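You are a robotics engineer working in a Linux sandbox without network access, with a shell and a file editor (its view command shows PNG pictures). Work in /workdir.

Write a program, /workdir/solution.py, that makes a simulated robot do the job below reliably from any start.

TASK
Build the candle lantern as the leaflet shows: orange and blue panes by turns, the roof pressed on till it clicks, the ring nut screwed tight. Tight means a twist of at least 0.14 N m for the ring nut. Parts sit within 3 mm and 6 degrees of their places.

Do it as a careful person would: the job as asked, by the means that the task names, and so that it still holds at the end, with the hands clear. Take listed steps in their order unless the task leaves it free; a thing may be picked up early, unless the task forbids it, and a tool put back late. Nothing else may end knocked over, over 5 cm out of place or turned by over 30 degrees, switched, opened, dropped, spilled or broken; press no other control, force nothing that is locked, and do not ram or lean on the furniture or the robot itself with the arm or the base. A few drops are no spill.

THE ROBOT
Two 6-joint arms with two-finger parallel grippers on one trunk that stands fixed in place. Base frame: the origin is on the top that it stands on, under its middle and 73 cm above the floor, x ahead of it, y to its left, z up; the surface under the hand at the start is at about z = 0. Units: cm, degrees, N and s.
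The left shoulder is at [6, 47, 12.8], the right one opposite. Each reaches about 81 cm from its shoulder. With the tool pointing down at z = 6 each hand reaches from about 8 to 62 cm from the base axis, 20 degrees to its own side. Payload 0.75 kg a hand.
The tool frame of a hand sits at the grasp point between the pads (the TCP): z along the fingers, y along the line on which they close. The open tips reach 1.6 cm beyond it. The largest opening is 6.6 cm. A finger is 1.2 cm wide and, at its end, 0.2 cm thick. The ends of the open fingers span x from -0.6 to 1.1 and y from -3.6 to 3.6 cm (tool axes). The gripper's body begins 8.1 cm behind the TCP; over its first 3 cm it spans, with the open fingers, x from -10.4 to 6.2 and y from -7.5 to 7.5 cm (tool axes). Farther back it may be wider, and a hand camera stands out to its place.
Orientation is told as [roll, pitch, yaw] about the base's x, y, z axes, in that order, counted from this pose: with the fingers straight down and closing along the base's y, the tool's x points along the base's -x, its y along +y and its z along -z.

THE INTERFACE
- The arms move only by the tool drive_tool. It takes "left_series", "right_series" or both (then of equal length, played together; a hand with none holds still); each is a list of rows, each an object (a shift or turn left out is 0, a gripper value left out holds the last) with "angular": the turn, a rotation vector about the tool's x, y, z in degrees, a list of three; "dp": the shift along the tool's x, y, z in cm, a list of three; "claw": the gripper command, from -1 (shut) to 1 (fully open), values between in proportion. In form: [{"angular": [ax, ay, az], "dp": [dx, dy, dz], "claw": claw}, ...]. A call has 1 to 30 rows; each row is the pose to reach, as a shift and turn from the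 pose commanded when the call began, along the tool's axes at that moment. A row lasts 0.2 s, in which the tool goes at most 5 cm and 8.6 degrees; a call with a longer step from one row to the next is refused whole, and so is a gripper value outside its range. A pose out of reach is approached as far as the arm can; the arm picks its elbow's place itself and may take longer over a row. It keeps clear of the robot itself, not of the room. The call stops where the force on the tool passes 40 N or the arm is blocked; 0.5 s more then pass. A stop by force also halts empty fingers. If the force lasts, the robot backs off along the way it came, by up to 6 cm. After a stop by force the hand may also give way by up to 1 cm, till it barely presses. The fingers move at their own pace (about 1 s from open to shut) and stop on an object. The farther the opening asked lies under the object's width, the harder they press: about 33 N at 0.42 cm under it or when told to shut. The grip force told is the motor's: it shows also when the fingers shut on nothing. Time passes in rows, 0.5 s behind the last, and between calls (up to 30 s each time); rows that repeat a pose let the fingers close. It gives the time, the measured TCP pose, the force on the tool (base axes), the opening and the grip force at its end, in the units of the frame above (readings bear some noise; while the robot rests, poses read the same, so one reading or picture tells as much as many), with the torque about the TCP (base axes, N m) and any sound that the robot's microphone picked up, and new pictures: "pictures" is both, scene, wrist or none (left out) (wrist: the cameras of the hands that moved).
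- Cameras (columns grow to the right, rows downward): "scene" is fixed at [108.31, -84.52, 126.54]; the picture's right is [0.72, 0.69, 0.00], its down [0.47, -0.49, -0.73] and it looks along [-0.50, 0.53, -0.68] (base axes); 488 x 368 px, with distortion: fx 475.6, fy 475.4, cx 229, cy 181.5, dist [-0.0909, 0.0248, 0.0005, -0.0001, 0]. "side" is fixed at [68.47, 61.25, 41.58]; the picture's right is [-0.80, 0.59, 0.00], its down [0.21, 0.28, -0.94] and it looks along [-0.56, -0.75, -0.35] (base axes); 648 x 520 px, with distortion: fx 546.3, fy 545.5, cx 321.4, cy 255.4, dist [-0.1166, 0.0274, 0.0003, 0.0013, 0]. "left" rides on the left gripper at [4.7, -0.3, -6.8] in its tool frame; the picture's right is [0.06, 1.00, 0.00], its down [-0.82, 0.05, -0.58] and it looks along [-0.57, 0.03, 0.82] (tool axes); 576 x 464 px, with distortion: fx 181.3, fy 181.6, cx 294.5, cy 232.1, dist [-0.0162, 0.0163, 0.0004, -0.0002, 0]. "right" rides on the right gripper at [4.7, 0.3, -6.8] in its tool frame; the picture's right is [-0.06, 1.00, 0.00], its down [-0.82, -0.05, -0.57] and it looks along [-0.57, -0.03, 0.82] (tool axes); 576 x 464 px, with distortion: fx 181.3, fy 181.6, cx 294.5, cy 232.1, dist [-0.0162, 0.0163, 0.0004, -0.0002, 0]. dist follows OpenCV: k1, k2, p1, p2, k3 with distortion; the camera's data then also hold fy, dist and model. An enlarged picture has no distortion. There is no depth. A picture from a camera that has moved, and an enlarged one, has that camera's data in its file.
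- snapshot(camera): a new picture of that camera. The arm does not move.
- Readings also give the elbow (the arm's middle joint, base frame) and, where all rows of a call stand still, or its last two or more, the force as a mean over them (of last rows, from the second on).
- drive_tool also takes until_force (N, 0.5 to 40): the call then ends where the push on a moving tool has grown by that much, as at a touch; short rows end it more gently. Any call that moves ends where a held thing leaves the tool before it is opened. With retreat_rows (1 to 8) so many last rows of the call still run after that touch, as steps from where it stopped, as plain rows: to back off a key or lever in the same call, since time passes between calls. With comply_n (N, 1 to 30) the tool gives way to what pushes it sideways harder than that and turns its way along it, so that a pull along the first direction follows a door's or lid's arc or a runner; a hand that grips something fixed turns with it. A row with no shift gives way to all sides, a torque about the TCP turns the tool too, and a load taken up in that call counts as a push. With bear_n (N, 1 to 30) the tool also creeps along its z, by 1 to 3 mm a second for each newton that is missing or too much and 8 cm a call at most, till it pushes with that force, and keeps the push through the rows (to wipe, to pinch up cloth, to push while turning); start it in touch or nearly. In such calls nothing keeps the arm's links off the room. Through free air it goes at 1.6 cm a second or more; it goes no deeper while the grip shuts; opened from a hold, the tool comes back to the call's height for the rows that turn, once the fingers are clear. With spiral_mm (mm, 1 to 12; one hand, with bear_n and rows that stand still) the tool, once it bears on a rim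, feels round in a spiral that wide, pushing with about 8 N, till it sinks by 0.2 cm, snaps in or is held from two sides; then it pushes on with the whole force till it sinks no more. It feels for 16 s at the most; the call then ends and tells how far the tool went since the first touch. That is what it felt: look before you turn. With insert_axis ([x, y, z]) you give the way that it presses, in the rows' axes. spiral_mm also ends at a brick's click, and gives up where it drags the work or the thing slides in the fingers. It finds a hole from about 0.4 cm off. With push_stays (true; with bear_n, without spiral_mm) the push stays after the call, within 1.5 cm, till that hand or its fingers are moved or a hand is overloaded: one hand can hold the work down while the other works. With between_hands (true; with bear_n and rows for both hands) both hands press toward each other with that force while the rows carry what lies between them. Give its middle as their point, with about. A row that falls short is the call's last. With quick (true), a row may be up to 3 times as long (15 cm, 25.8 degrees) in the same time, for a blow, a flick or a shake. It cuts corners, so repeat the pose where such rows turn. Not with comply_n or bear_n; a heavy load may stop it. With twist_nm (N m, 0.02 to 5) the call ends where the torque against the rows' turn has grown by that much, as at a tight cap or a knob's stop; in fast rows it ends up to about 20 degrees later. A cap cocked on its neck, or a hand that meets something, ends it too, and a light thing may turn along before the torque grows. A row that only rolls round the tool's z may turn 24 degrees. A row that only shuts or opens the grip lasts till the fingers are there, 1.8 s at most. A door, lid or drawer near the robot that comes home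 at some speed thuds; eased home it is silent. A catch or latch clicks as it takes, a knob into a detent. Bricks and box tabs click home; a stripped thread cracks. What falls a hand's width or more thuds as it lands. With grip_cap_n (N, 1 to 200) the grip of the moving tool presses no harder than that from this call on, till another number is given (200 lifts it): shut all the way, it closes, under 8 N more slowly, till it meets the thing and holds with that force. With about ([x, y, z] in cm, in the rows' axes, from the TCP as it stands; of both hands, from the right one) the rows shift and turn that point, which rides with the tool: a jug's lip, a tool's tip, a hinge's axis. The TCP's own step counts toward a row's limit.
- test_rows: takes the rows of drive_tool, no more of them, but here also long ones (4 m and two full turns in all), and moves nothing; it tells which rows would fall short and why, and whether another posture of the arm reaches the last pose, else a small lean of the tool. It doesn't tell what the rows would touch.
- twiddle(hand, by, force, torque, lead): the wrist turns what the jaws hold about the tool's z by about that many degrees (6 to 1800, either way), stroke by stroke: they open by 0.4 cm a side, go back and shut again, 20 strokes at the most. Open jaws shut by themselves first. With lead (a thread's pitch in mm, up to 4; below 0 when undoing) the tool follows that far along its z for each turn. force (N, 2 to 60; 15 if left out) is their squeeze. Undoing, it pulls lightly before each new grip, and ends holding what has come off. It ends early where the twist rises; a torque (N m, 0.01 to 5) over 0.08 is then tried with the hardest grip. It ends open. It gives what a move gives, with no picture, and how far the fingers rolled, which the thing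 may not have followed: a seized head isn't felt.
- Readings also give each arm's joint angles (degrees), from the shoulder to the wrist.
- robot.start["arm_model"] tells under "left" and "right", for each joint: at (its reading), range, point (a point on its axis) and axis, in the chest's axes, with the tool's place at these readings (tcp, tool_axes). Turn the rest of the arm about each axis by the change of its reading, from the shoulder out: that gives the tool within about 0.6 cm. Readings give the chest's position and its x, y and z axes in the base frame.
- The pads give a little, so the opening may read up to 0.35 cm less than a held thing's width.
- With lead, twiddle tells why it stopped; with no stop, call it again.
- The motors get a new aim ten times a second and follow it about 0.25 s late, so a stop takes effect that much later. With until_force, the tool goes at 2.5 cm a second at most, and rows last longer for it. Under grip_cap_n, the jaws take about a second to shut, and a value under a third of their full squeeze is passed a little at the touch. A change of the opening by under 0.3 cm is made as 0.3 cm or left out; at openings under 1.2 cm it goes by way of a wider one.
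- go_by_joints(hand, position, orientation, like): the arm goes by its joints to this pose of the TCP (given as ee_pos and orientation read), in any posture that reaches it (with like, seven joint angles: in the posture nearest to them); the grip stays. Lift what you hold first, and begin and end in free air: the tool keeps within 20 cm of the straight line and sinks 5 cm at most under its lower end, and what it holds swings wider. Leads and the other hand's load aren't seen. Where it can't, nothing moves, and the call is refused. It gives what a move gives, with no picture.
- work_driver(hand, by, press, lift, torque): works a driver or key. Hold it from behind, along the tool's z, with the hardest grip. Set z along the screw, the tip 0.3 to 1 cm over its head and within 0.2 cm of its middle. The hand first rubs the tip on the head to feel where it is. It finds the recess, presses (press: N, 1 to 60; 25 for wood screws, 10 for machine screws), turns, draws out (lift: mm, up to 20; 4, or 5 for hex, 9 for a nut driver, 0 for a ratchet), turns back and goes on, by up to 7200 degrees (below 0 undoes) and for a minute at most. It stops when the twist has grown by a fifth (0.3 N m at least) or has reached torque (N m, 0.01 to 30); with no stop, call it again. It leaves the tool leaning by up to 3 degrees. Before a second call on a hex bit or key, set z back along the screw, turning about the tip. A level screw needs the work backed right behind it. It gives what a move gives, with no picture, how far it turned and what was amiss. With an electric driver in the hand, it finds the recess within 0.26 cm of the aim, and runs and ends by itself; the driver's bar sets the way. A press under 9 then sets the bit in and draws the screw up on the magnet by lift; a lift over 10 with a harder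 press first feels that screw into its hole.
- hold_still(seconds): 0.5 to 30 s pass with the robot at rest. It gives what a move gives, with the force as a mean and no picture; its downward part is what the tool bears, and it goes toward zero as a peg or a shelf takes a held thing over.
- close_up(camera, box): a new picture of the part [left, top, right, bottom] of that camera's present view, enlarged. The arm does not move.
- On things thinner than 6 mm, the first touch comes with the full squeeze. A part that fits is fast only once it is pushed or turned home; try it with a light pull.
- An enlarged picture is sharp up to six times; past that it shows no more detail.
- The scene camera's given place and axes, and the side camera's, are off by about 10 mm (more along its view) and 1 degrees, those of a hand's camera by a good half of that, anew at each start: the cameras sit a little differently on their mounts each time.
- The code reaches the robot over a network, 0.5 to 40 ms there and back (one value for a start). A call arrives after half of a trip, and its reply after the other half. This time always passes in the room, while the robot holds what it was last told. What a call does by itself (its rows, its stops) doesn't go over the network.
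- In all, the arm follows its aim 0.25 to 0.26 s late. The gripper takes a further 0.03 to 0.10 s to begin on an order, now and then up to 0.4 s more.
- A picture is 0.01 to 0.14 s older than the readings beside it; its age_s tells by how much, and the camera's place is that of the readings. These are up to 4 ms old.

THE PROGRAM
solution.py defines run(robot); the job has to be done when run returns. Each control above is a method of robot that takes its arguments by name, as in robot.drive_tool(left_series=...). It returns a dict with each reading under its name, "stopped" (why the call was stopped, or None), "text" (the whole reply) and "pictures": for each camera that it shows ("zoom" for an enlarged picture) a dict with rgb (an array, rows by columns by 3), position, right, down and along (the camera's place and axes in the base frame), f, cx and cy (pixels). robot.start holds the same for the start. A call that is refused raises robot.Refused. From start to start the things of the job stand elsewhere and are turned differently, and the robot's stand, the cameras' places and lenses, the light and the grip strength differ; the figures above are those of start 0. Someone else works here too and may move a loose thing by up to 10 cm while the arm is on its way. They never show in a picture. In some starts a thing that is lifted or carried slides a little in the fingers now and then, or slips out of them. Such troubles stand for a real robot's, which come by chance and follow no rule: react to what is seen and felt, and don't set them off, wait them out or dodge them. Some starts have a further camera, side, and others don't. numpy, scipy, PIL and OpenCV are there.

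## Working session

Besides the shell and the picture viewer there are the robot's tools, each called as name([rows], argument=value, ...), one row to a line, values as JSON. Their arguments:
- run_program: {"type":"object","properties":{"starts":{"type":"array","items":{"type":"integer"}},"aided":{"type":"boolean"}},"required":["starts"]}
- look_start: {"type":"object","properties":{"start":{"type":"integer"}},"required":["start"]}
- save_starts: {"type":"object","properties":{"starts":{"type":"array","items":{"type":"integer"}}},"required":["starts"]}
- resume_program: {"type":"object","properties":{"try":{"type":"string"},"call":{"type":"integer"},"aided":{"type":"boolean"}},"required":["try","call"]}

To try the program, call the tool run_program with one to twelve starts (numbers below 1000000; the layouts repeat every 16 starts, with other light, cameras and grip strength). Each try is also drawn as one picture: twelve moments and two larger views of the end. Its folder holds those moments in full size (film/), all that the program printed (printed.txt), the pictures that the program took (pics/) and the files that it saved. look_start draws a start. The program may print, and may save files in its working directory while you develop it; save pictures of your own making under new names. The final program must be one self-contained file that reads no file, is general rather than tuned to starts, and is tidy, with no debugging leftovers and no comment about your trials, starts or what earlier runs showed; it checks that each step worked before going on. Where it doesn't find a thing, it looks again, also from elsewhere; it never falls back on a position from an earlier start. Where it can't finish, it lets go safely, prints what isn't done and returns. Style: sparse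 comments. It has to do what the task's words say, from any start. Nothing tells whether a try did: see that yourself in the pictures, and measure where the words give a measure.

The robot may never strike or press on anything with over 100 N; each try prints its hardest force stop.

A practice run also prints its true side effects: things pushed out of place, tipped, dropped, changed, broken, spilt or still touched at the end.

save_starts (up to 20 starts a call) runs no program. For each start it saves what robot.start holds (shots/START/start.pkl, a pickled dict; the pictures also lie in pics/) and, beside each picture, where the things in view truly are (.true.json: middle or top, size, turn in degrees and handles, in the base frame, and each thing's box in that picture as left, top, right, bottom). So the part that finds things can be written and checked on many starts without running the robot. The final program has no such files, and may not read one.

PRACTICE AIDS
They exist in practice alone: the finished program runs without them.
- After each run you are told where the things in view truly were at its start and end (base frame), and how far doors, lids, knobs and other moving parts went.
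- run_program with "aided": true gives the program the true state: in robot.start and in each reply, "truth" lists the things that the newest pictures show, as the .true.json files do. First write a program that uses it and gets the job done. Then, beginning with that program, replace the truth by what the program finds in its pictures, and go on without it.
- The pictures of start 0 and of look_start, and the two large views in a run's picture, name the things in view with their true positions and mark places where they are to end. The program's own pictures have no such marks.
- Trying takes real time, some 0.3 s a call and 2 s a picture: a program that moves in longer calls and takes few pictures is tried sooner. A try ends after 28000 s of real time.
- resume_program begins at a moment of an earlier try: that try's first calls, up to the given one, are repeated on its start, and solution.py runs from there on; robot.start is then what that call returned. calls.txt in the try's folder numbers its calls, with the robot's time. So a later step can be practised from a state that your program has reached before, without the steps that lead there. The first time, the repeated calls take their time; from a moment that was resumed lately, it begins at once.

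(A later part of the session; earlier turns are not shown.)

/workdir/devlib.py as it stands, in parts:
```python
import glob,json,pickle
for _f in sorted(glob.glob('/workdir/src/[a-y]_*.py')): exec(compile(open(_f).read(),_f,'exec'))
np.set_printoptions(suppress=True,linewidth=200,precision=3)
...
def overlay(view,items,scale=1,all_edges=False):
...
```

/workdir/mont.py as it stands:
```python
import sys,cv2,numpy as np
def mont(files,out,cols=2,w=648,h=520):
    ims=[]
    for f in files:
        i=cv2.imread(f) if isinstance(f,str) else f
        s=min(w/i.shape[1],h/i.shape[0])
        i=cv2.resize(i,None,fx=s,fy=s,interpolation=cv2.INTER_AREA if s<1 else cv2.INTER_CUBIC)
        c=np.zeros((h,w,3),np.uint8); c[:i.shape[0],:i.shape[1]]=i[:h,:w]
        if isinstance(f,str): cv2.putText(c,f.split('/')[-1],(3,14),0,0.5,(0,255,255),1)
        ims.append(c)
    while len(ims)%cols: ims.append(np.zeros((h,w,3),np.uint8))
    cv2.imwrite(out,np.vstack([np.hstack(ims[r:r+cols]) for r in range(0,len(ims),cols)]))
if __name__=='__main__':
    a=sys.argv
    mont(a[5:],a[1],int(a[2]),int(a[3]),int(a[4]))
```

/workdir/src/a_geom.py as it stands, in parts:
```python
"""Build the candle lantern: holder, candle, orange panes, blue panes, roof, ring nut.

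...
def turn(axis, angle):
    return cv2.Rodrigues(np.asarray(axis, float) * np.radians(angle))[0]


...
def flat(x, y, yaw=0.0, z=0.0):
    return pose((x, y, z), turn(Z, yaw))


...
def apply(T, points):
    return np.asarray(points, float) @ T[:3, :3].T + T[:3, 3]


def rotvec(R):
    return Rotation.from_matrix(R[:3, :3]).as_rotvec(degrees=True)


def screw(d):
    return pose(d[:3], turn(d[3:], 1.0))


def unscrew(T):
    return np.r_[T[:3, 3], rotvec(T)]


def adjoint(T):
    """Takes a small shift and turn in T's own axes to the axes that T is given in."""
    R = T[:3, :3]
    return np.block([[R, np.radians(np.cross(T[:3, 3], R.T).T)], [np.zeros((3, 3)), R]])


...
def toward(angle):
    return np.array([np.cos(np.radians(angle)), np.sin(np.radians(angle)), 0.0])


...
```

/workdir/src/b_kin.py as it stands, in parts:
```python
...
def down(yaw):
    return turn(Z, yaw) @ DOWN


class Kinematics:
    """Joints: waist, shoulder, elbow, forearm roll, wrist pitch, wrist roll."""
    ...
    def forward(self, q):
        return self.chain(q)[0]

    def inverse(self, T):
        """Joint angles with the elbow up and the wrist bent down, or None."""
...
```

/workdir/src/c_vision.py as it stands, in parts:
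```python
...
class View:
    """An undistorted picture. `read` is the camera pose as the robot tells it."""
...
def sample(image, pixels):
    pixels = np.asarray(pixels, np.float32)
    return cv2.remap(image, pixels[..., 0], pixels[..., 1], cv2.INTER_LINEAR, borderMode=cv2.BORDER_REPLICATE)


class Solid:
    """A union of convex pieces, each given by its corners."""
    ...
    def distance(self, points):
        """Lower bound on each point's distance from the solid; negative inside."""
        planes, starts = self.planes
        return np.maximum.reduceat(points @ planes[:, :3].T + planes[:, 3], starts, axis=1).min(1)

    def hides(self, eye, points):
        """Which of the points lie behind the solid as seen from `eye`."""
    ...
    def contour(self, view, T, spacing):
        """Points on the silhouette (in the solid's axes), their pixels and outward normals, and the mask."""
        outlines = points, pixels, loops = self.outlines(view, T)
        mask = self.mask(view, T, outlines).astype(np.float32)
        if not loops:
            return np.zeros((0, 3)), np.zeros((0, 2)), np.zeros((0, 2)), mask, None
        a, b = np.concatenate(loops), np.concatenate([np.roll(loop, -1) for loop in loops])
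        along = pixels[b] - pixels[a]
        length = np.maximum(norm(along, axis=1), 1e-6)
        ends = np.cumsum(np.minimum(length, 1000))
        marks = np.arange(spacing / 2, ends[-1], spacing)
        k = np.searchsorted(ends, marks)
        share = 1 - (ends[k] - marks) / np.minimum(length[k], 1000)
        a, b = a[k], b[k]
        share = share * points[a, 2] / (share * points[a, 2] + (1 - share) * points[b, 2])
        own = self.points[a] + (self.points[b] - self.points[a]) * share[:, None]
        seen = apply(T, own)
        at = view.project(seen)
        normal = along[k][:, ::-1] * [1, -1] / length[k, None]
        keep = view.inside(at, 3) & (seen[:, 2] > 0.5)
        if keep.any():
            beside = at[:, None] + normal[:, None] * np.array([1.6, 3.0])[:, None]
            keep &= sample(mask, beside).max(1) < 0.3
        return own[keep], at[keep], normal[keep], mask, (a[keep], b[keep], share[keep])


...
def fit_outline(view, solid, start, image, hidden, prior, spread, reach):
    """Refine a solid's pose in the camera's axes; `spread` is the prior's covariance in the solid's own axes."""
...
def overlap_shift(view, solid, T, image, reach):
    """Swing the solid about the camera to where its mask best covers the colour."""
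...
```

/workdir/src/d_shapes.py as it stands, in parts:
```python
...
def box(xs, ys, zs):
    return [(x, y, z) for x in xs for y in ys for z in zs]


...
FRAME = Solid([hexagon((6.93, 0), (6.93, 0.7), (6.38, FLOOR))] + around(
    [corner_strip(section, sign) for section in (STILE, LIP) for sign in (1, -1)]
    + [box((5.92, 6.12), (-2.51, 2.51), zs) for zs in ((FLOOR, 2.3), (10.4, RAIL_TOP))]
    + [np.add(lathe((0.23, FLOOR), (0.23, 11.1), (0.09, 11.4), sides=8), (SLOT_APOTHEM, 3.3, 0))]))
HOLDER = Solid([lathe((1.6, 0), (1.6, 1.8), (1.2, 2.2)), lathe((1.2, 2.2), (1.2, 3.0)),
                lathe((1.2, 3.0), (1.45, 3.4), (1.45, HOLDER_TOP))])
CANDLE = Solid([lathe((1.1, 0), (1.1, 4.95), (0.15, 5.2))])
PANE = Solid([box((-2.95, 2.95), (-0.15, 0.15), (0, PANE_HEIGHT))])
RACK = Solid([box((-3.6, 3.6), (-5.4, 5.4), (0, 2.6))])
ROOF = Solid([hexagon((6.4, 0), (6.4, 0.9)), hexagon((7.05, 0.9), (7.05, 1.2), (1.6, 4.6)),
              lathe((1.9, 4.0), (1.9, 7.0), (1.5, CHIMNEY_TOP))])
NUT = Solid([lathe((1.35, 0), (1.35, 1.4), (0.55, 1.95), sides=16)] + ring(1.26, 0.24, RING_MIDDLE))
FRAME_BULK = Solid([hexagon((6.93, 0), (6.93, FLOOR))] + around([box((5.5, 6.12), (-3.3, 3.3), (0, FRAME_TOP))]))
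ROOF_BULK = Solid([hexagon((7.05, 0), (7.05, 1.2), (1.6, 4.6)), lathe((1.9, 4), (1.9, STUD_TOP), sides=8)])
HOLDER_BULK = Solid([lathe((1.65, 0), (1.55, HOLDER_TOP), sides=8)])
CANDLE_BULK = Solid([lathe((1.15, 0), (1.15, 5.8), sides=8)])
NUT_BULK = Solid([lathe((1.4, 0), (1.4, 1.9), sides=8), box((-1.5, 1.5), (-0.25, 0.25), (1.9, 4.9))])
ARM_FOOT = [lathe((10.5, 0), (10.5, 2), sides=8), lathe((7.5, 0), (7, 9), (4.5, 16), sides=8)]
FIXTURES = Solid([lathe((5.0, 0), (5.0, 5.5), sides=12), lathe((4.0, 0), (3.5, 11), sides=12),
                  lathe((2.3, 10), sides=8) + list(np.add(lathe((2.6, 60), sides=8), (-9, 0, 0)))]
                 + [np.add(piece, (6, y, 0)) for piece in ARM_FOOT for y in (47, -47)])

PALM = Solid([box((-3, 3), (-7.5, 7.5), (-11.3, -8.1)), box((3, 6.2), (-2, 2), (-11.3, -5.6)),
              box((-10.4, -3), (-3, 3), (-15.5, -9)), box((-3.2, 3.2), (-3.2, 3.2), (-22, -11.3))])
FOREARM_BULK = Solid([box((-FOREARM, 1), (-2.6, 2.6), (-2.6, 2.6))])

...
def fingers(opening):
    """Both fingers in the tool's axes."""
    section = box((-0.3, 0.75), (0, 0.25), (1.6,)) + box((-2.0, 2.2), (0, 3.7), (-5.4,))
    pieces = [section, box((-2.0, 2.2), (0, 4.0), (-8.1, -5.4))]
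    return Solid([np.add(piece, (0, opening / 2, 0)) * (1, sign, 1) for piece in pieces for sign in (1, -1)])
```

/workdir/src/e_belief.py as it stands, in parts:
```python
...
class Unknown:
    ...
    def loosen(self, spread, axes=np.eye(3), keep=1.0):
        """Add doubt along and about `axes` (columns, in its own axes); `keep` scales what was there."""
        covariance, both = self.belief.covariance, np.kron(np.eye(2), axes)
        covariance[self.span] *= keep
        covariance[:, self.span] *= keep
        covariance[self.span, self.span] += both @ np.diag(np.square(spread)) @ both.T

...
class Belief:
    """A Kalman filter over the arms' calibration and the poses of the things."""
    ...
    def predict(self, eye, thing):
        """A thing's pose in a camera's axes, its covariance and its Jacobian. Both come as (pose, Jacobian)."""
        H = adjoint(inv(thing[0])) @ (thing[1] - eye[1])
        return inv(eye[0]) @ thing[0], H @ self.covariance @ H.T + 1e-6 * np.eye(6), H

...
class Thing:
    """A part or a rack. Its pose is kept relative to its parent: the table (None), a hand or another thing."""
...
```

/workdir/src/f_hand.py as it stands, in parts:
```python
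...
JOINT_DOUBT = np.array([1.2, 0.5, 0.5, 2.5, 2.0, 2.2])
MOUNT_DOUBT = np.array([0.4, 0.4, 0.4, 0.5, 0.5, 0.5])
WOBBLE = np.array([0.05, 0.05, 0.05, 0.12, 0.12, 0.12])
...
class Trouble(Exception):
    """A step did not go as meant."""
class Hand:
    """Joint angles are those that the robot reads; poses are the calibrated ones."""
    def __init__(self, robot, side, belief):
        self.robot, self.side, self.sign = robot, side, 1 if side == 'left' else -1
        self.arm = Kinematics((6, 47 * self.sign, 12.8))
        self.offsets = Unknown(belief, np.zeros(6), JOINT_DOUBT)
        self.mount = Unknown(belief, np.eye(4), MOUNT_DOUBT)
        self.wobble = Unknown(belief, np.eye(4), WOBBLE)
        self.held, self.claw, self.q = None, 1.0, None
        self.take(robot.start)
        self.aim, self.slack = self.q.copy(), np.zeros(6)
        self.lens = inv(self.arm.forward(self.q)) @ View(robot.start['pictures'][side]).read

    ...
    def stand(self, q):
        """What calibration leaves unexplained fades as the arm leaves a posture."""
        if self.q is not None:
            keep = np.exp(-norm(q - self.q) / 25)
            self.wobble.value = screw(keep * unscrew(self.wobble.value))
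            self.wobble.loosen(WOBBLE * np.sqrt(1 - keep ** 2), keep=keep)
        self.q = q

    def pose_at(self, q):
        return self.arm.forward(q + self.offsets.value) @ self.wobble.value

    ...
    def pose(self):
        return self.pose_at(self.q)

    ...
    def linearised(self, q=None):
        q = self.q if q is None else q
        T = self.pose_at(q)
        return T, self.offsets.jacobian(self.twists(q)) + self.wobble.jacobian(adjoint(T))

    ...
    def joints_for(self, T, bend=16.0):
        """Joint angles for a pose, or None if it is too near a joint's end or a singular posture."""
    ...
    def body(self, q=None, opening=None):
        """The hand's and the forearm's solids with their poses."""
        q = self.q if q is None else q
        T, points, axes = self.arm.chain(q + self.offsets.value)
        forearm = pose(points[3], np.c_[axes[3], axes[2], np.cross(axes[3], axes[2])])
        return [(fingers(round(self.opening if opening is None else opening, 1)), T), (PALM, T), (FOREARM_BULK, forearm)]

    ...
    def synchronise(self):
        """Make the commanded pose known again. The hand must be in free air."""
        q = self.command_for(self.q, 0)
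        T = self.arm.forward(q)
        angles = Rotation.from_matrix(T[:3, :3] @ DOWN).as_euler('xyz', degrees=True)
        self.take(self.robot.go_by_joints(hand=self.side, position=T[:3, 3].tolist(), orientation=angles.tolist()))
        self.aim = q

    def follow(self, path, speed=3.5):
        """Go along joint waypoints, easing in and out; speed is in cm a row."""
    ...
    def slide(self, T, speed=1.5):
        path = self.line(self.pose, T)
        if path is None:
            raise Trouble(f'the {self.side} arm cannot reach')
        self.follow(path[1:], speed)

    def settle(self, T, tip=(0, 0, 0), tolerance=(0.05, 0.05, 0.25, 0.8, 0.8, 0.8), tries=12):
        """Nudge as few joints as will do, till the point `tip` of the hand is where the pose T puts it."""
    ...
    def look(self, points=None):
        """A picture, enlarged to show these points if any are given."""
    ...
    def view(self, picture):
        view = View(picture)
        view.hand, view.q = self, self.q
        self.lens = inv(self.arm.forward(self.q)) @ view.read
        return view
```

```bash
cd /workdir && python - <<'EOF'
s=open('src/f_hand.py').read()
s=s.replace('''        self.lens = inv(self.arm.forward(self.q)) @ view.read
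        return view''','''        return view''')
s=s.replace('''        self.aim, self.slack = self.q.copy(), np.zeros(6)
''','''        self.aim = self.q
''')
s=s.replace('''        forearm = pose(points[3], np.c_[axes[3], axes[2], np.cross(axes[3], axes[2])])
        return [(fingers(round(self.opening if opening is None else opening, 1)), T), (PALM, T), (FOREARM_BULK, forearm)]''','''        links = [(LINK, pose(end, np.c_[way, axes[2], np.cross(way, axes[2])]))
                 for end, way in ((points[3], axes[3]), (points[2], (points[2] - points[1]) / UPPER_ARM))]
        return [(fingers(round(self.opening if opening is None else opening, 1)), T), (PALM, T)] + links''')
s=s.replace('''"""The hand's and the forearm's solids with their poses."""''','''"""Fingers, palm, forearm and upper arm as (solid, pose)."""''')
open('src/f_hand.py','w').write(s)
s=open('src/d_shapes.py').read()
s=s.replace('FOREARM_BULK = ','LINK = ')
s=s.replace('''                 + [np.add(piece, (6, y, 0)) for piece in ARM_FOOT for y in (47, -47)])''','''                 + [np.add(piece, (6, y, 0)) for piece in ARM_FOOT for y in (47, -47)])
LEAFLET = Solid([box((-35, -12), (-23, 23), (0,)) + box((-35, -22), (-23, 23), (27,))])''')
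open('src/d_shapes.py','w').write(s)
EOF
cat > src/g_scene.py <<'EOF'


# ---------------------------------------------------------------- the bench: seeing things and moving among them

NUDGED = (0.3, 0.3, 0.02, 0.1, 0.1, 2.5)
ROUGH = (1.5, 1.5, 0.03, 0.15, 0.15, 8.0)


class Bench:
    def __init__(self, robot):
        self.belief = belief = Belief()
        self.hands = self.left, self.right = Hand(robot, 'left', belief), Hand(robot, 'right', belief)
        self.frame = Thing(belief, 'frame', 'green', FRAME, FRAME_BULK)
        self.holder = Thing(belief, 'candle holder', 'brass', HOLDER, HOLDER_BULK)
        self.candle = Thing(belief, 'candle', 'wax', CANDLE, CANDLE_BULK)
        self.roof = Thing(belief, 'roof', 'green', ROOF, ROOF_BULK)
        self.nut = Thing(belief, 'ring nut', 'brass', NUT, NUT_BULK)
        self.panes = {colour: [Thing(belief, colour + ' pane', colour, PANE, PANE) for _ in range(3)]
                      for colour in ('orange', 'blue')}
        self.racks = {colour: Thing(belief, 'rack', None, RACK, RACK) for colour in self.panes}
        self.things = [self.frame, self.holder, self.candle, *self.panes['orange'], *self.panes['blue'],
                       self.roof, self.nut, *self.racks.values()]
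        self.floor = 12.5
        self.random = np.random.default_rng(0)

    def other(self, hand):
        return self.left if hand is self.right else self.right

    # ---- seeing

    def screens(self, view, thing):
        """A test for points, in the camera's axes, that something other than the thing hides."""
        hand = view.hand
        solids = hand.body(view.q, view.opening)[:1] + self.other(hand).body() + [(FIXTURES, np.eye(4))]
        solids += [(t.shape, t.pose) for t in self.things if t.found and t is not thing]
        eye = hand.eye(view.q)[0]
        solids = [(solid, inv(T) @ eye) for solid, T in solids]

        def hidden(points):
            result = np.zeros(len(points), bool)
            for solid, T in solids:
                rays, middle = points @ T[:3, :3].T, solid.middle - T[:3, 3]
                near = norm(np.cross(rays, middle), axis=1) < solid.radius * norm(rays, axis=1)
                if near.any():
                    result[near] |= solid.hides(T[:3, 3], apply(T, points[near]))
            return result
        return hidden

    def match(self, thing, view):
        """Fit the thing's outline in a view. Gives the fit, its surprise and the arguments for the update."""
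        T, spread, H = self.belief.predict(view.hand.eye(view.q), thing.linearised())
        image, middle = view.colour(thing.colour), thing.shape.middle
        scale = view.f / max(apply(T, middle)[2], 3.0)
        about = adjoint(pose(-middle))
        doubt = np.sqrt(np.diag(about @ spread @ about.T))
        turning = np.radians(norm(doubt[3:])) * thing.shape.radius * scale
        start, reach = T, 2 * np.hypot(norm(doubt[:3]) * scale, turning)
        if reach > 25:
            start, reach = overlap_shift(view, thing.shape, T, image, 1.5 * reach)[0], np.clip(turning, 12, 30)
        fit = fit_outline(view, thing.shape, start, image, self.screens(view, thing), T, spread, reach)
        shift = unscrew(inv(T) @ fit.pose)
        return fit, np.sqrt(shift @ np.linalg.solve(spread, shift)), (H, spread, shift, fit.information)

    def observe(self, thing, view):
        fit, surprise, update = self.match(thing, view)
        if fit.share < 0.55 or surprise > 6:
            return False
        self.belief.update(*update)
        return True

    def look_at(self, hand, *things, margin=0.8):
        points = np.vstack([apply(t.pose, t.bulk.points) for t in things])
        return hand.look((points[:, None] + margin * np.vstack([np.eye(3), -np.eye(3)])).reshape(-1, 3))

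    def frames(self, hand, q, points, margin=12):
        """Whether the hand's camera would show all these points."""
        camera = hand.robot.start['pictures'][hand.side]
        seen = apply(inv(hand.pose_at(q) @ hand.lens), points)
        pixels = np.array([camera['cx'], camera['cy']]) + camera['f'] * seen[:, :2] / np.maximum(seen[:, 2:], 0.1)
        return (pixels > margin).all() and (pixels < np.array(camera['rgb'].shape[1::-1]) - margin).all()

    # ---- moving

    def obstacles(self, hand, ignore=()):
        other = self.other(hand)
        solids = [(FIXTURES, np.eye(4)), (LEAFLET, np.eye(4))] + (other.body() if other not in ignore else [])
        return solids + [(t.bulk, t.pose) for t in self.things if t.found and t is not hand.held and t not in ignore]

    def clearance(self, hand, q, obstacles, opening=None, table=True, enough=6.0):
        parts = hand.body(q, opening)[:3]
        if hand.held:
            parts.append((hand.held.bulk, parts[0][1] @ hand.held.place.value))
        least = enough
        for part, T in parts:
            points, middle = apply(T, part.skin), apply(T, part.middle)
            if table or part is PALM:
                least = min(least, points[:, 2].min() - self.floor)
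            for solid, S in obstacles:
                centre = apply(S, solid.middle)
                if norm(centre - middle) < solid.radius + part.radius + least:
                    near = points[norm(points - centre, axis=1) < solid.radius + max(least, 0)]
                    if len(near):
                        least = min(least, solid.distance(apply(inv(S), near)).min())
        return least

    def route(self, hand, goal, margin=2.5):
        """Joint waypoints to the goal that keep clear of everything known, or None."""
        obstacles = self.obstacles(hand)
        ends = [(q, self.clearance(hand, q, obstacles)) for q in (hand.q, goal)]
        lever = np.array([0.8, 0.8, 0.6, 0.35, 0.35, 0.18])

        @lru_cache(maxsize=None)
        def free(a, b):
            a, b, share = np.array(a), np.array(b), 0.0
            while share <= 1:
                q = a + (b - a) * share
                need = min([margin] + [gap - 0.25 + 0.2 * norm((q - end) * lever) for end, gap in ends])
                gap = self.clearance(hand, q, obstacles)
                if gap < need:
                    return False
                share += max(gap - need, 0.7) / max(norm((b - a) * lever), 1e-3)
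            return True

        def raised(q):
            T = hand.pose_at(q)
            inward = toward(q[0] + 180)
            options = [q] + [hand.joints_for(pose(Z * up + inward * back) @ T)
                             for up, back in ((4, 0), (9, 0), (9, 5), (15, 0), (15, 7), (21, 4), (21, 12))]
            return [q for q in options if q is not None]

        detours = [None] + [np.r_[hand.rest[0] - hand.sign * swing, hand.rest[1:5], (hand.q[5] + goal[5]) / 2]
                            for swing in (0, 25, 50)]
        paths = [[hand.q, a] + ([] if via is None else [via]) + [b, goal]
                 for a in raised(hand.q) for via in detours for b in raised(goal)]
        paths.sort(key=lambda path: norm(np.diff(path, axis=0) * lever, axis=1).sum())
        return next((path[1:] for path in paths if all(free(tuple(a), tuple(b)) for a, b in zip(path, path[1:]))), None)

    def go(self, hand, goal):
        path = self.route(hand, goal)
        other = self.other(hand)
        if path is None and norm(other.q - other.rest) > 10:
            away = self.route(other, other.rest)
            if away is not None:
                other.follow(away)
                path = self.route(hand, goal)
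        if path is None:
            raise Trouble(f'no free way for the {hand.side} arm')
        hand.follow(path)

    def park(self, hand):
        if norm(hand.q - hand.rest) > 10:
            self.go(hand, hand.rest)

    def vantage(self, hand, point, distance, azimuth, elevation, lean=(0, 0, 0)):
        """Joint angles that put the camera there, with the point in the free part of its picture."""
        eye = point + distance * (np.cos(np.radians(elevation)) * toward(azimuth) + np.sin(np.radians(elevation)) * Z)
        bearing = 90 - elevation
        R = down(azimuth + 180) @ turn(Y, np.clip(bearing, 35, 58) - bearing) @ turn(lean, 1)
        return hand.joints_for(pose(eye - R @ hand.lens[:3, 3], R))

    # ---- calibration

    def calibrate(self, count=7):
        """Look at the frame from many sides to learn the joints' offsets and the cameras' mounts."""
        frame, views = self.frame, []
        for hand in self.hands[::-1]:
            self.park(self.other(hand))
            for _ in range(count):
                self.go(hand, self.most_telling(hand))
                view = self.look_at(hand, frame, margin=1.5 if any(v.hand is hand for v in views) else 4)
                if self.observe(frame, view):
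                    views.append(view)
        for hand in self.hands:
            hand.offsets.loosen(JOINT_DOUBT, keep=0.0)
            hand.mount.loosen(MOUNT_DOUBT, keep=0.0)
        frame.doubt(ROUGH, keep=0.0)
        postures = [hand.q for hand in self.hands]
        for view in views:
            view.hand.stand(view.q)
            self.observe(frame, view)
        for hand, q in zip(self.hands, postures):
            hand.stand(q)

    def most_telling(self, hand):
        corners, obstacles = apply(self.frame.pose, FRAME_BULK.points), self.obstacles(hand)
        middle, options = apply(self.frame.pose, FRAME.middle), []
        for _ in range(250):
            q = self.vantage(hand, middle, self.random.uniform(20, 32), self.random.uniform(0, 360),
                             self.random.uniform(35, 75), self.random.uniform(-1, 1, 3) * [15, 15, 35])
            if q is not None and abs(q[3]) < 45 and self.frames(hand, q, corners, 25):
                spread = self.belief.predict(hand.eye(q), self.frame.linearised())[1]
                gain = np.linalg.slogdet(spread + np.diag(WOBBLE ** 2))[1]
                options.append((gain - 0.004 * norm(q - hand.q), q))
        for _, q in sorted(options, key=lambda option: -option[0]):
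            if self.clearance(hand, q, obstacles) > 3.5:
                return q
        raise Trouble(f'the {hand.side} camera cannot get near the frame')
EOF
python - <<'EOF'
s=open('/workdir/src/f_hand.py').read()
s=s.replace('''        view.hand, view.q = self, self.q
''','''        view.hand, view.q, view.opening = self, self.q, self.opening
''')
s=s.replace('''        self.aim = self.q
''','''        self.aim, self.rest = self.q, self.arm.inverse(pose((31, 41 * self.sign, 26), down(-13 * self.sign)))
''')
open('/workdir/src/f_hand.py','w').write(s)
EOF
cat > dev.py <<'EOF'
# dev harness: loads src/*, adds truth helpers and logging
import glob,pickle,time,sys,traceback
for _f in sorted(glob.glob('/workdir/src/[a-z]_*.py')): exec(compile(open(_f).read(),_f,'exec'))
np.set_printoptions(suppress=True,linewidth=200,precision=2)
NAMES={'frame':'lantern frame','candle holder':'candle holder','candle':'short candle','roof':'lantern roof','ring nut':'ring nut','orange pane':'orange pane','blue pane':'blue pane','rack':'pane holder'}
def truth_pose(t):
    n=t['name']; x,y,z=t['centre']; z0=t['foot_top_z'][0]
    if n in('lantern frame','lantern roof'): return flat(x,y,t['yaw']+90,z0)
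    if n=='ring nut':
        d=toward(t['yaw']-90); return pose(np.array([x,y,1.35])-2.45*d,np.c_[np.cross(Z,d),Z,d])
    if n=='pane holder': return flat(x,y,t['yaw']+90,0)
    return flat(x,y,t['yaw'],z0)
def all_truth(reply,acc=None):
    return reply.get('truth') or []
def seed(b,truth,spread=(.2,.2,.03,.2,.2,2)):
    for th in b.things:
        c=[t for t in truth if t['name']==NAMES[th.name]]
        if 'pane' in th.name and th.name!='rack':
            c.sort(key=lambda t:t['centre'][1]); k=b.panes[th.colour].index(th); c=c[k:k+1]
        if th.name=='rack': c=[t for t in c if (t['centre'][1]<0)==(th is b.racks['orange'])]
        if c and not th.found: th.put(None,truth_pose(c[0]),spread)
    return [t.name for t in b.things if not t.found]
def layout_truth(robot):
    # true places of everything at the start, from the saved layouts
    tr=robot.start['truth']; fr=[t for t in tr if t['name']=='lantern frame'][0]
    for n in range(16):
        out=[]
        import json
        for f in glob.glob(f'/workdir/shots/{n}/pics/*.true.json'):
            t=json.load(open(f)); t=t.get('things',t) if isinstance(t,dict) else t
            for x in t:
                if not any(o['name']==x['name'] and o['centre']==x['centre'] for o in out): out.append(x)
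        if any(o['name']==fr['name'] and norm(np.subtract(o['centre'],fr['centre']))<.15 for o in out): return out
    return tr
class Tap:
    """Wraps robot: keeps the last truth and counts pictures."""
    def __init__(s,robot): s.r=robot; s.start=robot.start; s.Refused=robot.Refused; s.truth=robot.start.get('truth'); s.calls=0; s.last=robot.start
    def __getattr__(s,name):
        def f(**kw):
            r=getattr(s.r,name)(**kw); s.calls+=1; s.last=r
            if r.get('truth'): s.truth=r['truth']
            return r
        return f
LOG=[]
_view=Hand.view
def _logview(self,picture):
    v=_view(self,picture); b=Hand.bench
    v.index=len(LOG)
    LOG.append(dict(side=self.side,pic={k:(cv2.imencode('.png',np.asarray(x))[1] if k=='rgb' else x) for k,x in picture.items()},q=self.q,opening=self.opening,eye=self.eye()[0],tool=self.pose,
        things={i:t.pose for i,t in enumerate(b.things) if t.found},truth=getattr(self.robot,'truth',None),other=(b.other(self).q,b.other(self).opening),call=self.robot.calls))
    return v
Hand.view=_logview
_match=Bench.match
VERB=[1]
def _logmatch(self,thing,view):
    t=time.process_time(); r=_match(self,thing,view); fit,sur,up=r
    LOG[view.index].setdefault('fits',[]).append((self.things.index(thing),fit.pose,fit.share,sur))
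    if VERB[0]: print('  v%d %s %s share %.2f n %d surprise %.1f shift %s %.2fs'%(view.index,view.hand.side[0],thing.name,fit.share,fit.count,sur,up[2],time.process_time()-t))
    return r
Bench.match=_logmatch
_binit=Bench.__init__
def _init(self,robot):
    Hand.bench=self; _binit(self,robot)
Bench.__init__=_init
def dump(b):
    pickle.dump(dict(log=LOG,cal={h.side:(h.offsets.value,h.mount.value,h.lens) for h in b.hands}),open('log.pkl','wb'))
EOF
cat > solution.py <<'EOF'
import sys; sys.path.insert(0,'/workdir')
from dev import *
def run(robot):
    robot=Tap(robot); b=Bench(robot)
    try:
        print('missing',seed(b,layout_truth(robot))); b.frame.doubt(ROUGH); b.floor=0
        for h in b.hands: h.synchronise()
        t=time.process_time(); b.calibrate(); print('cpu',time.process_time()-t,'clock',robot.last['clock'] if 'clock' in robot.last else '')
        for h in b.hands: print(h.side,h.offsets.value,unscrew(h.mount.value))
        print('frame',unscrew(b.frame.pose),[t for t in robot.truth if 'frame' in t['name']])
        VERB[0]=0
        for h in b.hands:
            b.park(b.other(h))
            for k in range(5):
                T=pose([18+3*k,h.sign*(3+k),22-k],down(40*k-80)); b.go(h,h.joints_for(pose(Z*2)@T)); h.slide(T)
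                e0=apply(h.pose,[0,0,10])-apply(T,[0,0,10]); c=robot.calls
                ok=h.settle(T,(0,0,10)); print(h.side,'before',e0,'after',apply(h.pose,[0,0,10])-apply(T,[0,0,10]),rotvec(h.pose@inv(T)),ok,robot.calls-c)
        # survey and close pictures
        for h in b.hands:
            b.park(b.other(h))
            for p,az in(((22,h.sign*22,0),h.sign*150),((2,h.sign*20,0),h.sign*40),((20,0,0),h.sign*70)):
                q=b.vantage(h,np.array(p,float),36,az,68)
                if q is None: print('no vantage',p); continue
                b.go(h,q); h.look()
            for th in (b.holder,b.candle,b.nut,b.roof,b.panes['orange'][1],b.panes['blue'][1]):
                if th.pose[1,3]*h.sign<0: continue
                mid=apply(th.pose,th.shape.middle); n=0
                for az in b.random.permutation(12)*30:
                    q=b.vantage(h,mid,18 if th.shape.radius<4 else 22,az,50)
                    if q is not None and b.clearance(h,q,b.obstacles(h))>3:
                        b.go(h,q); b.look_at(h,th,margin=1.2 if th.shape is not PANE else 4); LOG[-1]['target']=b.things.index(th); n+=1
                        if n==2: break
    except Exception: traceback.print_exc(file=sys.stdout)
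    dump(b)
EOF
python -c "import dev"
```

```text
(no output)
```

run_program(starts=[7], aided=true)

```text
start 7: the program ran to its end; ended at 211 s after 110 calls; force stops 0; side effects: none; picture: runs/010_start7/film.png
truly, at the start (base frame, cm): lantern frame middle [19.0, 0.2, 5.8], turned -83.0 degrees; candle holder middle [13.8, -20.1, 2.6], turned -16.0 degrees; short candle middle [31.1, 1.8, 2.9], turned -155.0 degrees; orange pane middle [27.1, -24.2, 5.6], turned -170.0 degrees; orange pane middle [26.4, -20.2, 5.6], turned -170.0 degrees; orange pane middle [25.7, -16.3, 5.6], turned -170.0 degrees; blue pane middle [15.7, 20.4, 5.6], turned 147.0 degrees; blue pane middle [17.9, 23.8, 5.6], turned 147.0 degrees; blue pane middle [20.1, 27.1, 5.6], turned 147.0 degrees; lantern roof middle [-1.3, 25.5, 4.2], turned 92.0 degrees; ring nut middle [5.6, -11.2, 1.4], turned 26.0 degrees; pane holder middle [26.4, -20.1, 1.3], turned 100.0 degrees; pane holder middle [17.8, 23.7, 1.3], turned 57.0 degrees
truly, at the end (base frame, cm): lantern frame middle [19.0, 0.2, 5.8], turned -83.0 degrees; candle holder middle [13.8, -20.1, 2.6], turned -16.0 degrees; short candle middle [31.1, 1.8, 2.9], turned -155.0 degrees; orange pane middle [27.1, -24.2, 5.6], turned -170.0 degrees; orange pane middle [26.4, -20.2, 5.6], turned -170.0 degrees; orange pane middle [25.7, -16.3, 5.6], turned -170.0 degrees; blue pane middle [15.7, 20.4, 5.6], turned 147.0 degrees; blue pane middle [17.9, 23.8, 5.6], turned 147.0 degrees; blue pane middle [20.1, 27.1, 5.6], turned 147.0 degrees; lantern roof middle [-1.3, 25.5, 4.2], turned 92.0 degrees; ring nut middle [5.6, -11.2, 1.4], turned 26.0 degrees; pane holder middle [26.4, -20.1, 1.3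], turned 100.0 degrees; pane holder middle [17.8, 23.7, 1.3], turned 57.0 degrees; leaflet middle [-20.9, -2.0, 13.3], turned 87.0 degrees
re 1.00 n 255 surprise 0.1 shift [ 0.16  0.03  0.04 -0.07 -0.16 -0.19] 0.05s
  v1 r frame share 0.94 n 491 surprise 0.5 shift [-0.15  0.07  0.04  0.04  0.16  0.15] 0.05s
  v2 r frame share 0.95 n 259 surprise 1.0 shift [-0.15 -0.09 -0.05 -0.15  0.14 -0.05] 0.05s
  v3 r frame share 0.95 n 367 surprise 1.2 shift [ 0.08  0.1   0.02  0.09 -0.13  0.09] 0.04s
  v4 r frame share 1.00 n 491 surprise 1.1 shift [-0.05 -0.03 -0.02  0.08  0.1   0.06] 0.03s
  v5 r frame share 1.00 n 312 surprise 1.2 shift [-0.    0.01  0.06  0.02 -0.05 -0.13] 0.03s
  v6 r frame share 0.94 n 216 surprise 0.9 shift [-0.05 -0.02 -0.01  0.01  0.1   0.06] 0.03s
  v7 l frame share 0.98 n 319 surprise 0.3 shift [-0.19 -0.25  0.02 -0.29 -0.07  0.4 ] 0.04s
  v8 l frame share 1.00 n 408 surprise 1.2 shift [ 0.37 -0.01  0.08  0.46 -0.32  0.25] 0.04s
  v9 l frame share 1.00 n 332 surprise 3.1 shift [-0.    0.06 -0.24  0.45  0.33  0.11] 0.04s
  v10 l frame share 1.00 n 378 surprise 4.3 shift [-0.21 -0.28  0.23 -0.36 -0.03  0.09] 0.04s
  v11 l frame share 1.00 n 410 surprise 2.4 shift [ 0.22  0.04 -0.04  0.1  -0.23  0.07] 0.03s
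  v12 l frame share 0.98 n 443 surprise 2.5 shift [-0.12 -0.07  0.05  0.14 -0.03  0.06] 0.03s
  v13 l frame share 0.93 n 415 surprise 1.7 shift [-0.1  -0.04 -0.01  0.04  0.04  0.1 ] 0.03s
cpu 3.5766473650000004 clock 
left [ 2.06 -0.87  0.83 -3.43  2.14  1.28] [ 0.39 -0.18 -0.45  0.38  0.26  0.09]
right [-0.31 -0.49  0.38  2.35 -1.59 -2.68] [ 0.09  0.62  0.18 -0.2   0.05 -0.17]
frame [19.08  0.37  0.08  0.19 -0.06  7.73] [{'name': 'lantern frame', 'centre': [19.0, 0.2, 5.8], 'size': [16.0, 13.9, 11.5], 'yaw': -83.0, 'tilt': 0, 'foot_top_z': [0.0, 11.5]}]
left before [0.08 0.01 0.15] after [ 0.02 -0.04 -0.1 ] [-0.18 -0.2   0.1 ] True 3
left before [ 0.1  -0.01  0.07] after [0.03 0.04 0.12] [ 0.21 -0.42 -0.1 ] True 6
left before [-0.05 -0.    0.1 ] after [-0.05 -0.    0.1 ] [-0.02  0.06  0.  ] True 0
left before [0.01 0.02 0.08] after [0.01 0.02 0.08] [ 0.05 -0.08 -0.05] True 0
left before [-0.02  0.01  0.1 ] after [-0.02  0.01  0.1 ] [ 0.02 -0.03 -0.13] True 0
right before [-0.03  0.04  0.25] after [-0.03  0.04  0.25] [ 0.37 -0.04 -0.04] True 0
right before [0.03 0.02 0.12] after [0.03 0.02 0.12] [ 0.25 -0.06 -0.07] True 0
right before [-0.08  0.02  0.06] after [-0.04  0.03  0.01] [ 0.22 -0.01  0.13] True 1
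right before [-0.08 -0.06  0.12] after [-0.06 -0.03  0.08] [-0.08  0.03  0.13] True 1
right before [ 0.01 -0.09  0.01] after [-0.02  0.06  0.01] [-0.09 -0.18  0.2 ] True 1
```

```bash
cd /workdir && head -16 runs/010_start7/printed.txt | cut -c1-130; cat > offline.py <<'EOF'
from dev import *
from devlib import overlay
from mont import mont
def load(run):
    d=pickle.load(open(glob.glob(f'/workdir/runs/{run}*/log.pkl')[0] if not run.startswith('/') else run,'rb')); return d
def pic(l):
    p=dict(l['pic']); p['rgb']=cv2.imdecode(p['rgb'],1); return p
def view(l):
    v=View(pic(l)); v.eye=l['eye']; return v
SHAPES=[FRAME,HOLDER,CANDLE]+[PANE]*6+[ROOF,NUT,RACK,RACK]
def draw(l,scale=1,which=None,fits=False):
    v=view(l); items=[(SHAPES[i],inv(l['eye'])@T) for i,T in l['things'].items() if which is None or i in which]
    if fits: items=[(SHAPES[f[0]],f[1]) for f in l.get('fits',[])]
    return overlay(v,items,scale)
EOF
python - <<'EOF'
from offline import *
d=load('010'); L=d['log']
mont([draw(l) for l in L[14:] ][:12],'tmp/m1.png',4,400,322); print(len(L),[l.get('target') for l in L[14:]])
EOF
```

```text
missing []
  v0 r frame share 0.84 n 288 surprise 1.2 shift [-0.06 -1.26 -0.06 -1.81 -1.32 -2.32] 0.07s
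  v1 r frame share 0.93 n 470 surprise 2.2 shift [ 1.65  0.25 -0.21 -0.87  0.23  0.5 ] 0.05s
  v2 r frame share 0.95 n 260 surprise 1.1 shift [-0.16 -0.02 -0.05 -0.11  0.18 -0.12] 0.06s
  v3 r frame share 0.94 n 370 surprise 0.9 shift [ 0.04  0.   -0.01  0.08 -0.14  0.06] 0.04s
  v4 r frame share 1.00 n 489 surprise 0.8 shift [-0.02 -0.01 -0.01  0.08  0.08  0.02] 0.04s
  v5 r frame share 0.99 n 317 surprise 1.6 shift [ 0.    0.12  0.08  0.09 -0.13 -0.1 ] 0.03s
  v6 r frame share 0.94 n 214 surprise 1.0 shift [-0.05  0.   -0.    0.03  0.13  0.04] 0.04s
  v7 l frame share 0.98 n 289 surprise 2.8 shift [ 0.56 -1.14 -1.76  0.33 -3.63 -0.25] 0.05s
  v8 l frame share 0.98 n 424 surprise 2.9 shift [ 1.33 -0.96  0.4  -0.05 -1.56  0.22] 0.05s
  v9 l frame share 1.00 n 332 surprise 2.8 shift [-0.22 -0.15 -0.18  0.42  0.43  0.1 ] 0.05s
  v10 l frame share 1.00 n 394 surprise 4.5 shift [-0.38 -0.31  0.22 -0.38 -0.06 -0.11] 0.04s
  v11 l frame share 1.00 n 417 surprise 2.0 shift [ 0.17 -0.01 -0.03  0.07 -0.21  0.03] 0.03s
  v12 l frame share 0.98 n 446 surprise 2.2 shift [-0.1  -0.07  0.06  0.11 -0.01  0.09] 0.03s
  v13 l frame share 0.92 n 424 surprise 2.0 shift [-0.14 -0.07  0.01  0.01  0.06  0.08] 0.03s
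  v0 r frame share 1.00 n 255 surprise 0.1 shift [ 0.16  0.03  0.04 -0.07 -0.16 -0.19] 0.05sTraceback (most recent call last):
  File "<stdin>", line 3, in <module>
  File "/workdir/offline.py", line 14, in draw
    return overlay(v,items,scale)
  File "/workdir/devlib.py", line 14, in overlay
    for p in solid.contour(view,T,3.0/scale)[1]:
             ~~~~~~~~~~~~~^^^^^^^^^^^^^^^^^^
  File "/workdir/src/c_vision.py", line 145, in contour
    keep &= sample(mask, beside).max(1) < 0.3
            ~~~~~~^^^^^^^^^^^^^^
  File "/workdir/src/c_vision.py", line 61, in sample
    return cv2.remap(image, pixels[..., 0], pixels[..., 1], cv2.INTER_LINEAR, borderMode=cv2.BORDER_REPLICATE)
           ~~~~~~~~~^^^^^^^^^^^^^^^^^^^^^^^^^^^^^^^^^^^^^^^^^^^^^^^^^^^^^^^^^^^^^^^^^^^^^^^^^^^^^^^^^^^^^^^^^^
cv2.error: OpenCV(4.12.0) /io/opencv/modules/imgproc/src/imgwarp.cpp:1713: error: (-215:Assertion failed) dst.cols < SHRT_MAX && dst.rows < SHRT_MAX && src.cols < SHRT_MAX && src.rows < SHRT_MAX in function 'remap'
```

View /workdir/tmp/m1.png

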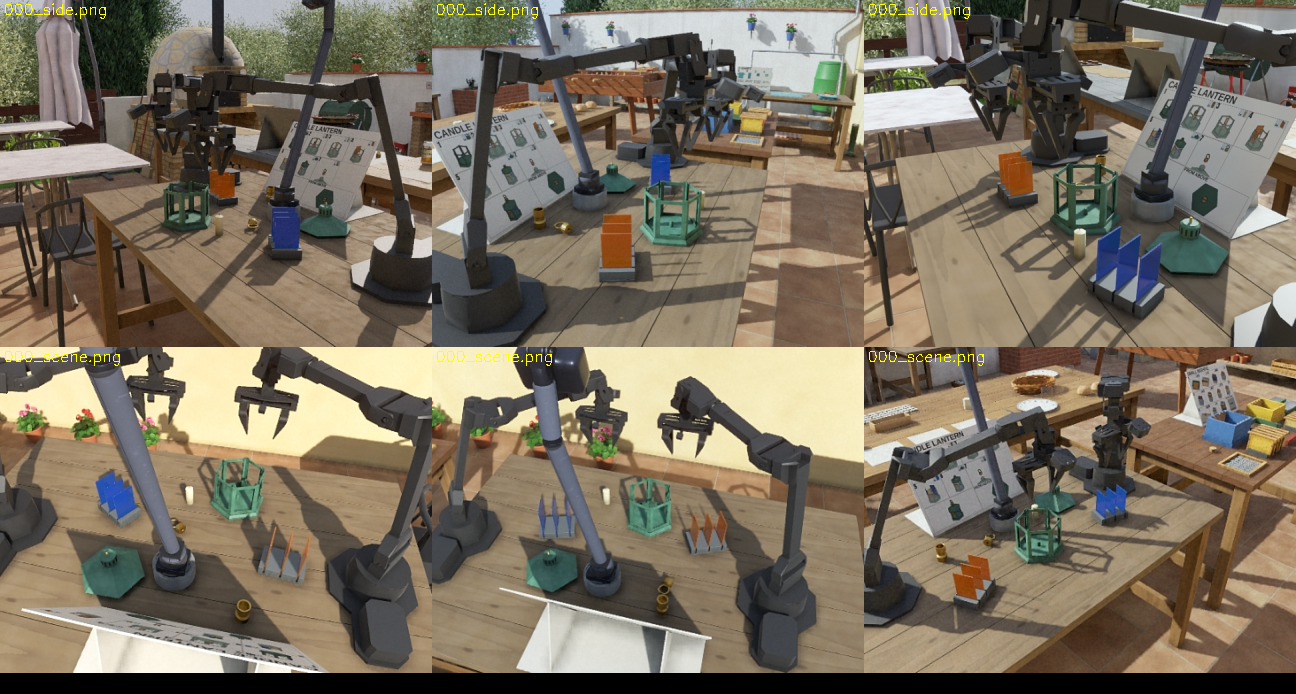

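```bash
cd /workdir && python - <<'EOF'
s=open('src/c_vision.py').read()
s=s.replace('''            beside = at[:, None] + normal[:, None] * np.array([1.6, 3.0])[:, None]
            keep &= sample(mask, beside).max(1) < 0.3''','''            keep[keep] = sample(mask, at[keep, None] + normal[keep, None] * np.array([[1.6], [3.0]])).max(1) < 0.3''')
open('src/c_vision.py','w').write(s)
EOF
cat > batch.py <<'EOF'
from offline import *
from scipy.optimize import least_squares
def freefits(d,n=14):
    O=[]
    for l in d['log'][:n]:
        v=view(l); T=l['fits'][-1][1]
        from types import SimpleNamespace as NS
        E=inv(l['tool'])@l['eye']
        hid=lambda p:fingers(6.6).hides(E[:3,3],apply(E,p))
        f=fit_outline(v,FRAME,T,v.colour('green'),hid,T,np.diag([1,1,1,25,25,25.]),4)
        O.append((l['side'],l['q'],f))
    return O
K={s:Kinematics((6,y,12.8)) for s,y in(('left',47),('right',-47))}
def solve(d,O,W,sep):
    def res(x,raw=False):
        out=[];R=[]
        for side,q,f in O:
            i=0 if side=='left' else 12
            C=K[side].forward(q+x[i:i+6])@d['cal'][side][2]@screw(x[i+6:i+12])
            F=W@flat(*x[24:27])
            if sep and side=='left': F=F@screw(x[27:33])
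            e=unscrew(inv(f.pose)@inv(C)@F); A=adjoint(inv(F)@K[side].forward(q))
            S=np.linalg.inv(f.information)+A@np.diag(WOBBLE**2)@A.T
            out.append(np.linalg.solve(np.linalg.cholesky(S),e)); R.append(e)
        if raw: return np.array(R),np.array(out)
        return np.r_[np.ravel(out),x[:24]/np.r_[JOINT_DOUBT,MOUNT_DOUBT,JOINT_DOUBT,MOUNT_DOUBT],x[27:33]*.1]
    r=least_squares(res,np.zeros(33)); e,w=res(r.x,True)
    print('sep',sep,'cost %.1f'%(2*r.cost),'L',r.x[:12],'R',r.x[12:24],'F',r.x[24:],'chi',norm(w,axis=1).round(1)); return e
if __name__=='__main__':
    d=load(sys.argv[1]); O=freefits(d); W=truth_pose([t for t in d['log'][0]['truth'] if 'frame' in t['name']][0])
    print(solve(d,O,W,0)); solve(d,O,W,1)
    print([np.sqrt(np.diag(np.linalg.inv(f.information))) for _,_,f in O[::5]])
EOF
python batch.py 010; python - <<'EOF'
from offline import *
d=load('010'); L=d['log']
mont([draw(l) for l in L[14:] ][:12],'tmp/m1.png',4,400,322); print(len(L),[l.get('target') for l in L[14:]])
EOF
```

```text
sep 0 cost 105.0 L [ 2.115 -0.852  0.788 -3.498  2.028  1.223  0.407 -0.242 -0.375  0.349  0.196  0.148] R [-0.36  -0.392  0.38   2.327 -1.478 -2.754  0.078  0.62   0.167 -0.192  0.053 -0.147] F [0.105 0.041 0.757 0.    0.    0.    0.    0.    0.   ] chi [3.1 1.6 2.3 2.3 1.5 3.  2.8 1.8 2.5 2.4 2.9 2.1 2.5 2.7]
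[[-0.168 -0.006 -0.066  0.1    0.179  0.196]
 [ 0.061 -0.047 -0.     0.047 -0.076 -0.062]
 [ 0.025  0.036  0.057  0.396 -0.037  0.199]
 [-0.01  -0.107 -0.076 -0.008  0.026 -0.005]
 [-0.068  0.06   0.059  0.077  0.039  0.008]
 [-0.037 -0.096 -0.093 -0.021  0.136  0.204]
 [ 0.15   0.039  0.05  -0.188 -0.24   0.02 ]
 [ 0.031  0.051 -0.047  0.172  0.125 -0.057]
 [-0.114 -0.022 -0.014 -0.285  0.136 -0.102]
 [ 0.035 -0.087  0.11  -0.302 -0.177  0.08 ]
 [ 0.043  0.071 -0.09   0.003  0.041 -0.18 ]
 [-0.116  0.018  0.058 -0.106  0.162 -0.038]
 [-0.007 -0.01  -0.076 -0.304 -0.014  0.045]
 [ 0.026  0.049  0.001 -0.171  0.255 -0.274]]
sep 1 cost 33.5 L [ 0.043 -0.141 -0.03  -3.448  2.264  0.887  0.33  -0.221 -0.374  0.374  0.191  0.136] R [-0.016 -0.02  -0.117  2.355 -1.447 -2.456  0.129  0.659  0.158 -0.146  0.034 -0.15 ] F [-0.064  0.385  0.738 -1.499 -0.784 -0.12   0.257 -0.076 -1.657] chi [0.9 0.9 2.1 1.2 0.8 1.2 1.9 1.4 0.7 1.5 0.5 0.7 0.7 1.6]
[array([0.018, 0.019, 0.024, 0.124, 0.11 , 0.154]), array([0.02 , 0.016, 0.017, 0.099, 0.121, 0.099]), array([0.015, 0.01 , 0.014, 0.072, 0.099, 0.087])]
32 [None, None, None, 2, 2, 9, 9, 7, 7, None, None, None, 1, 1, 10, 10, 4, 4]
```

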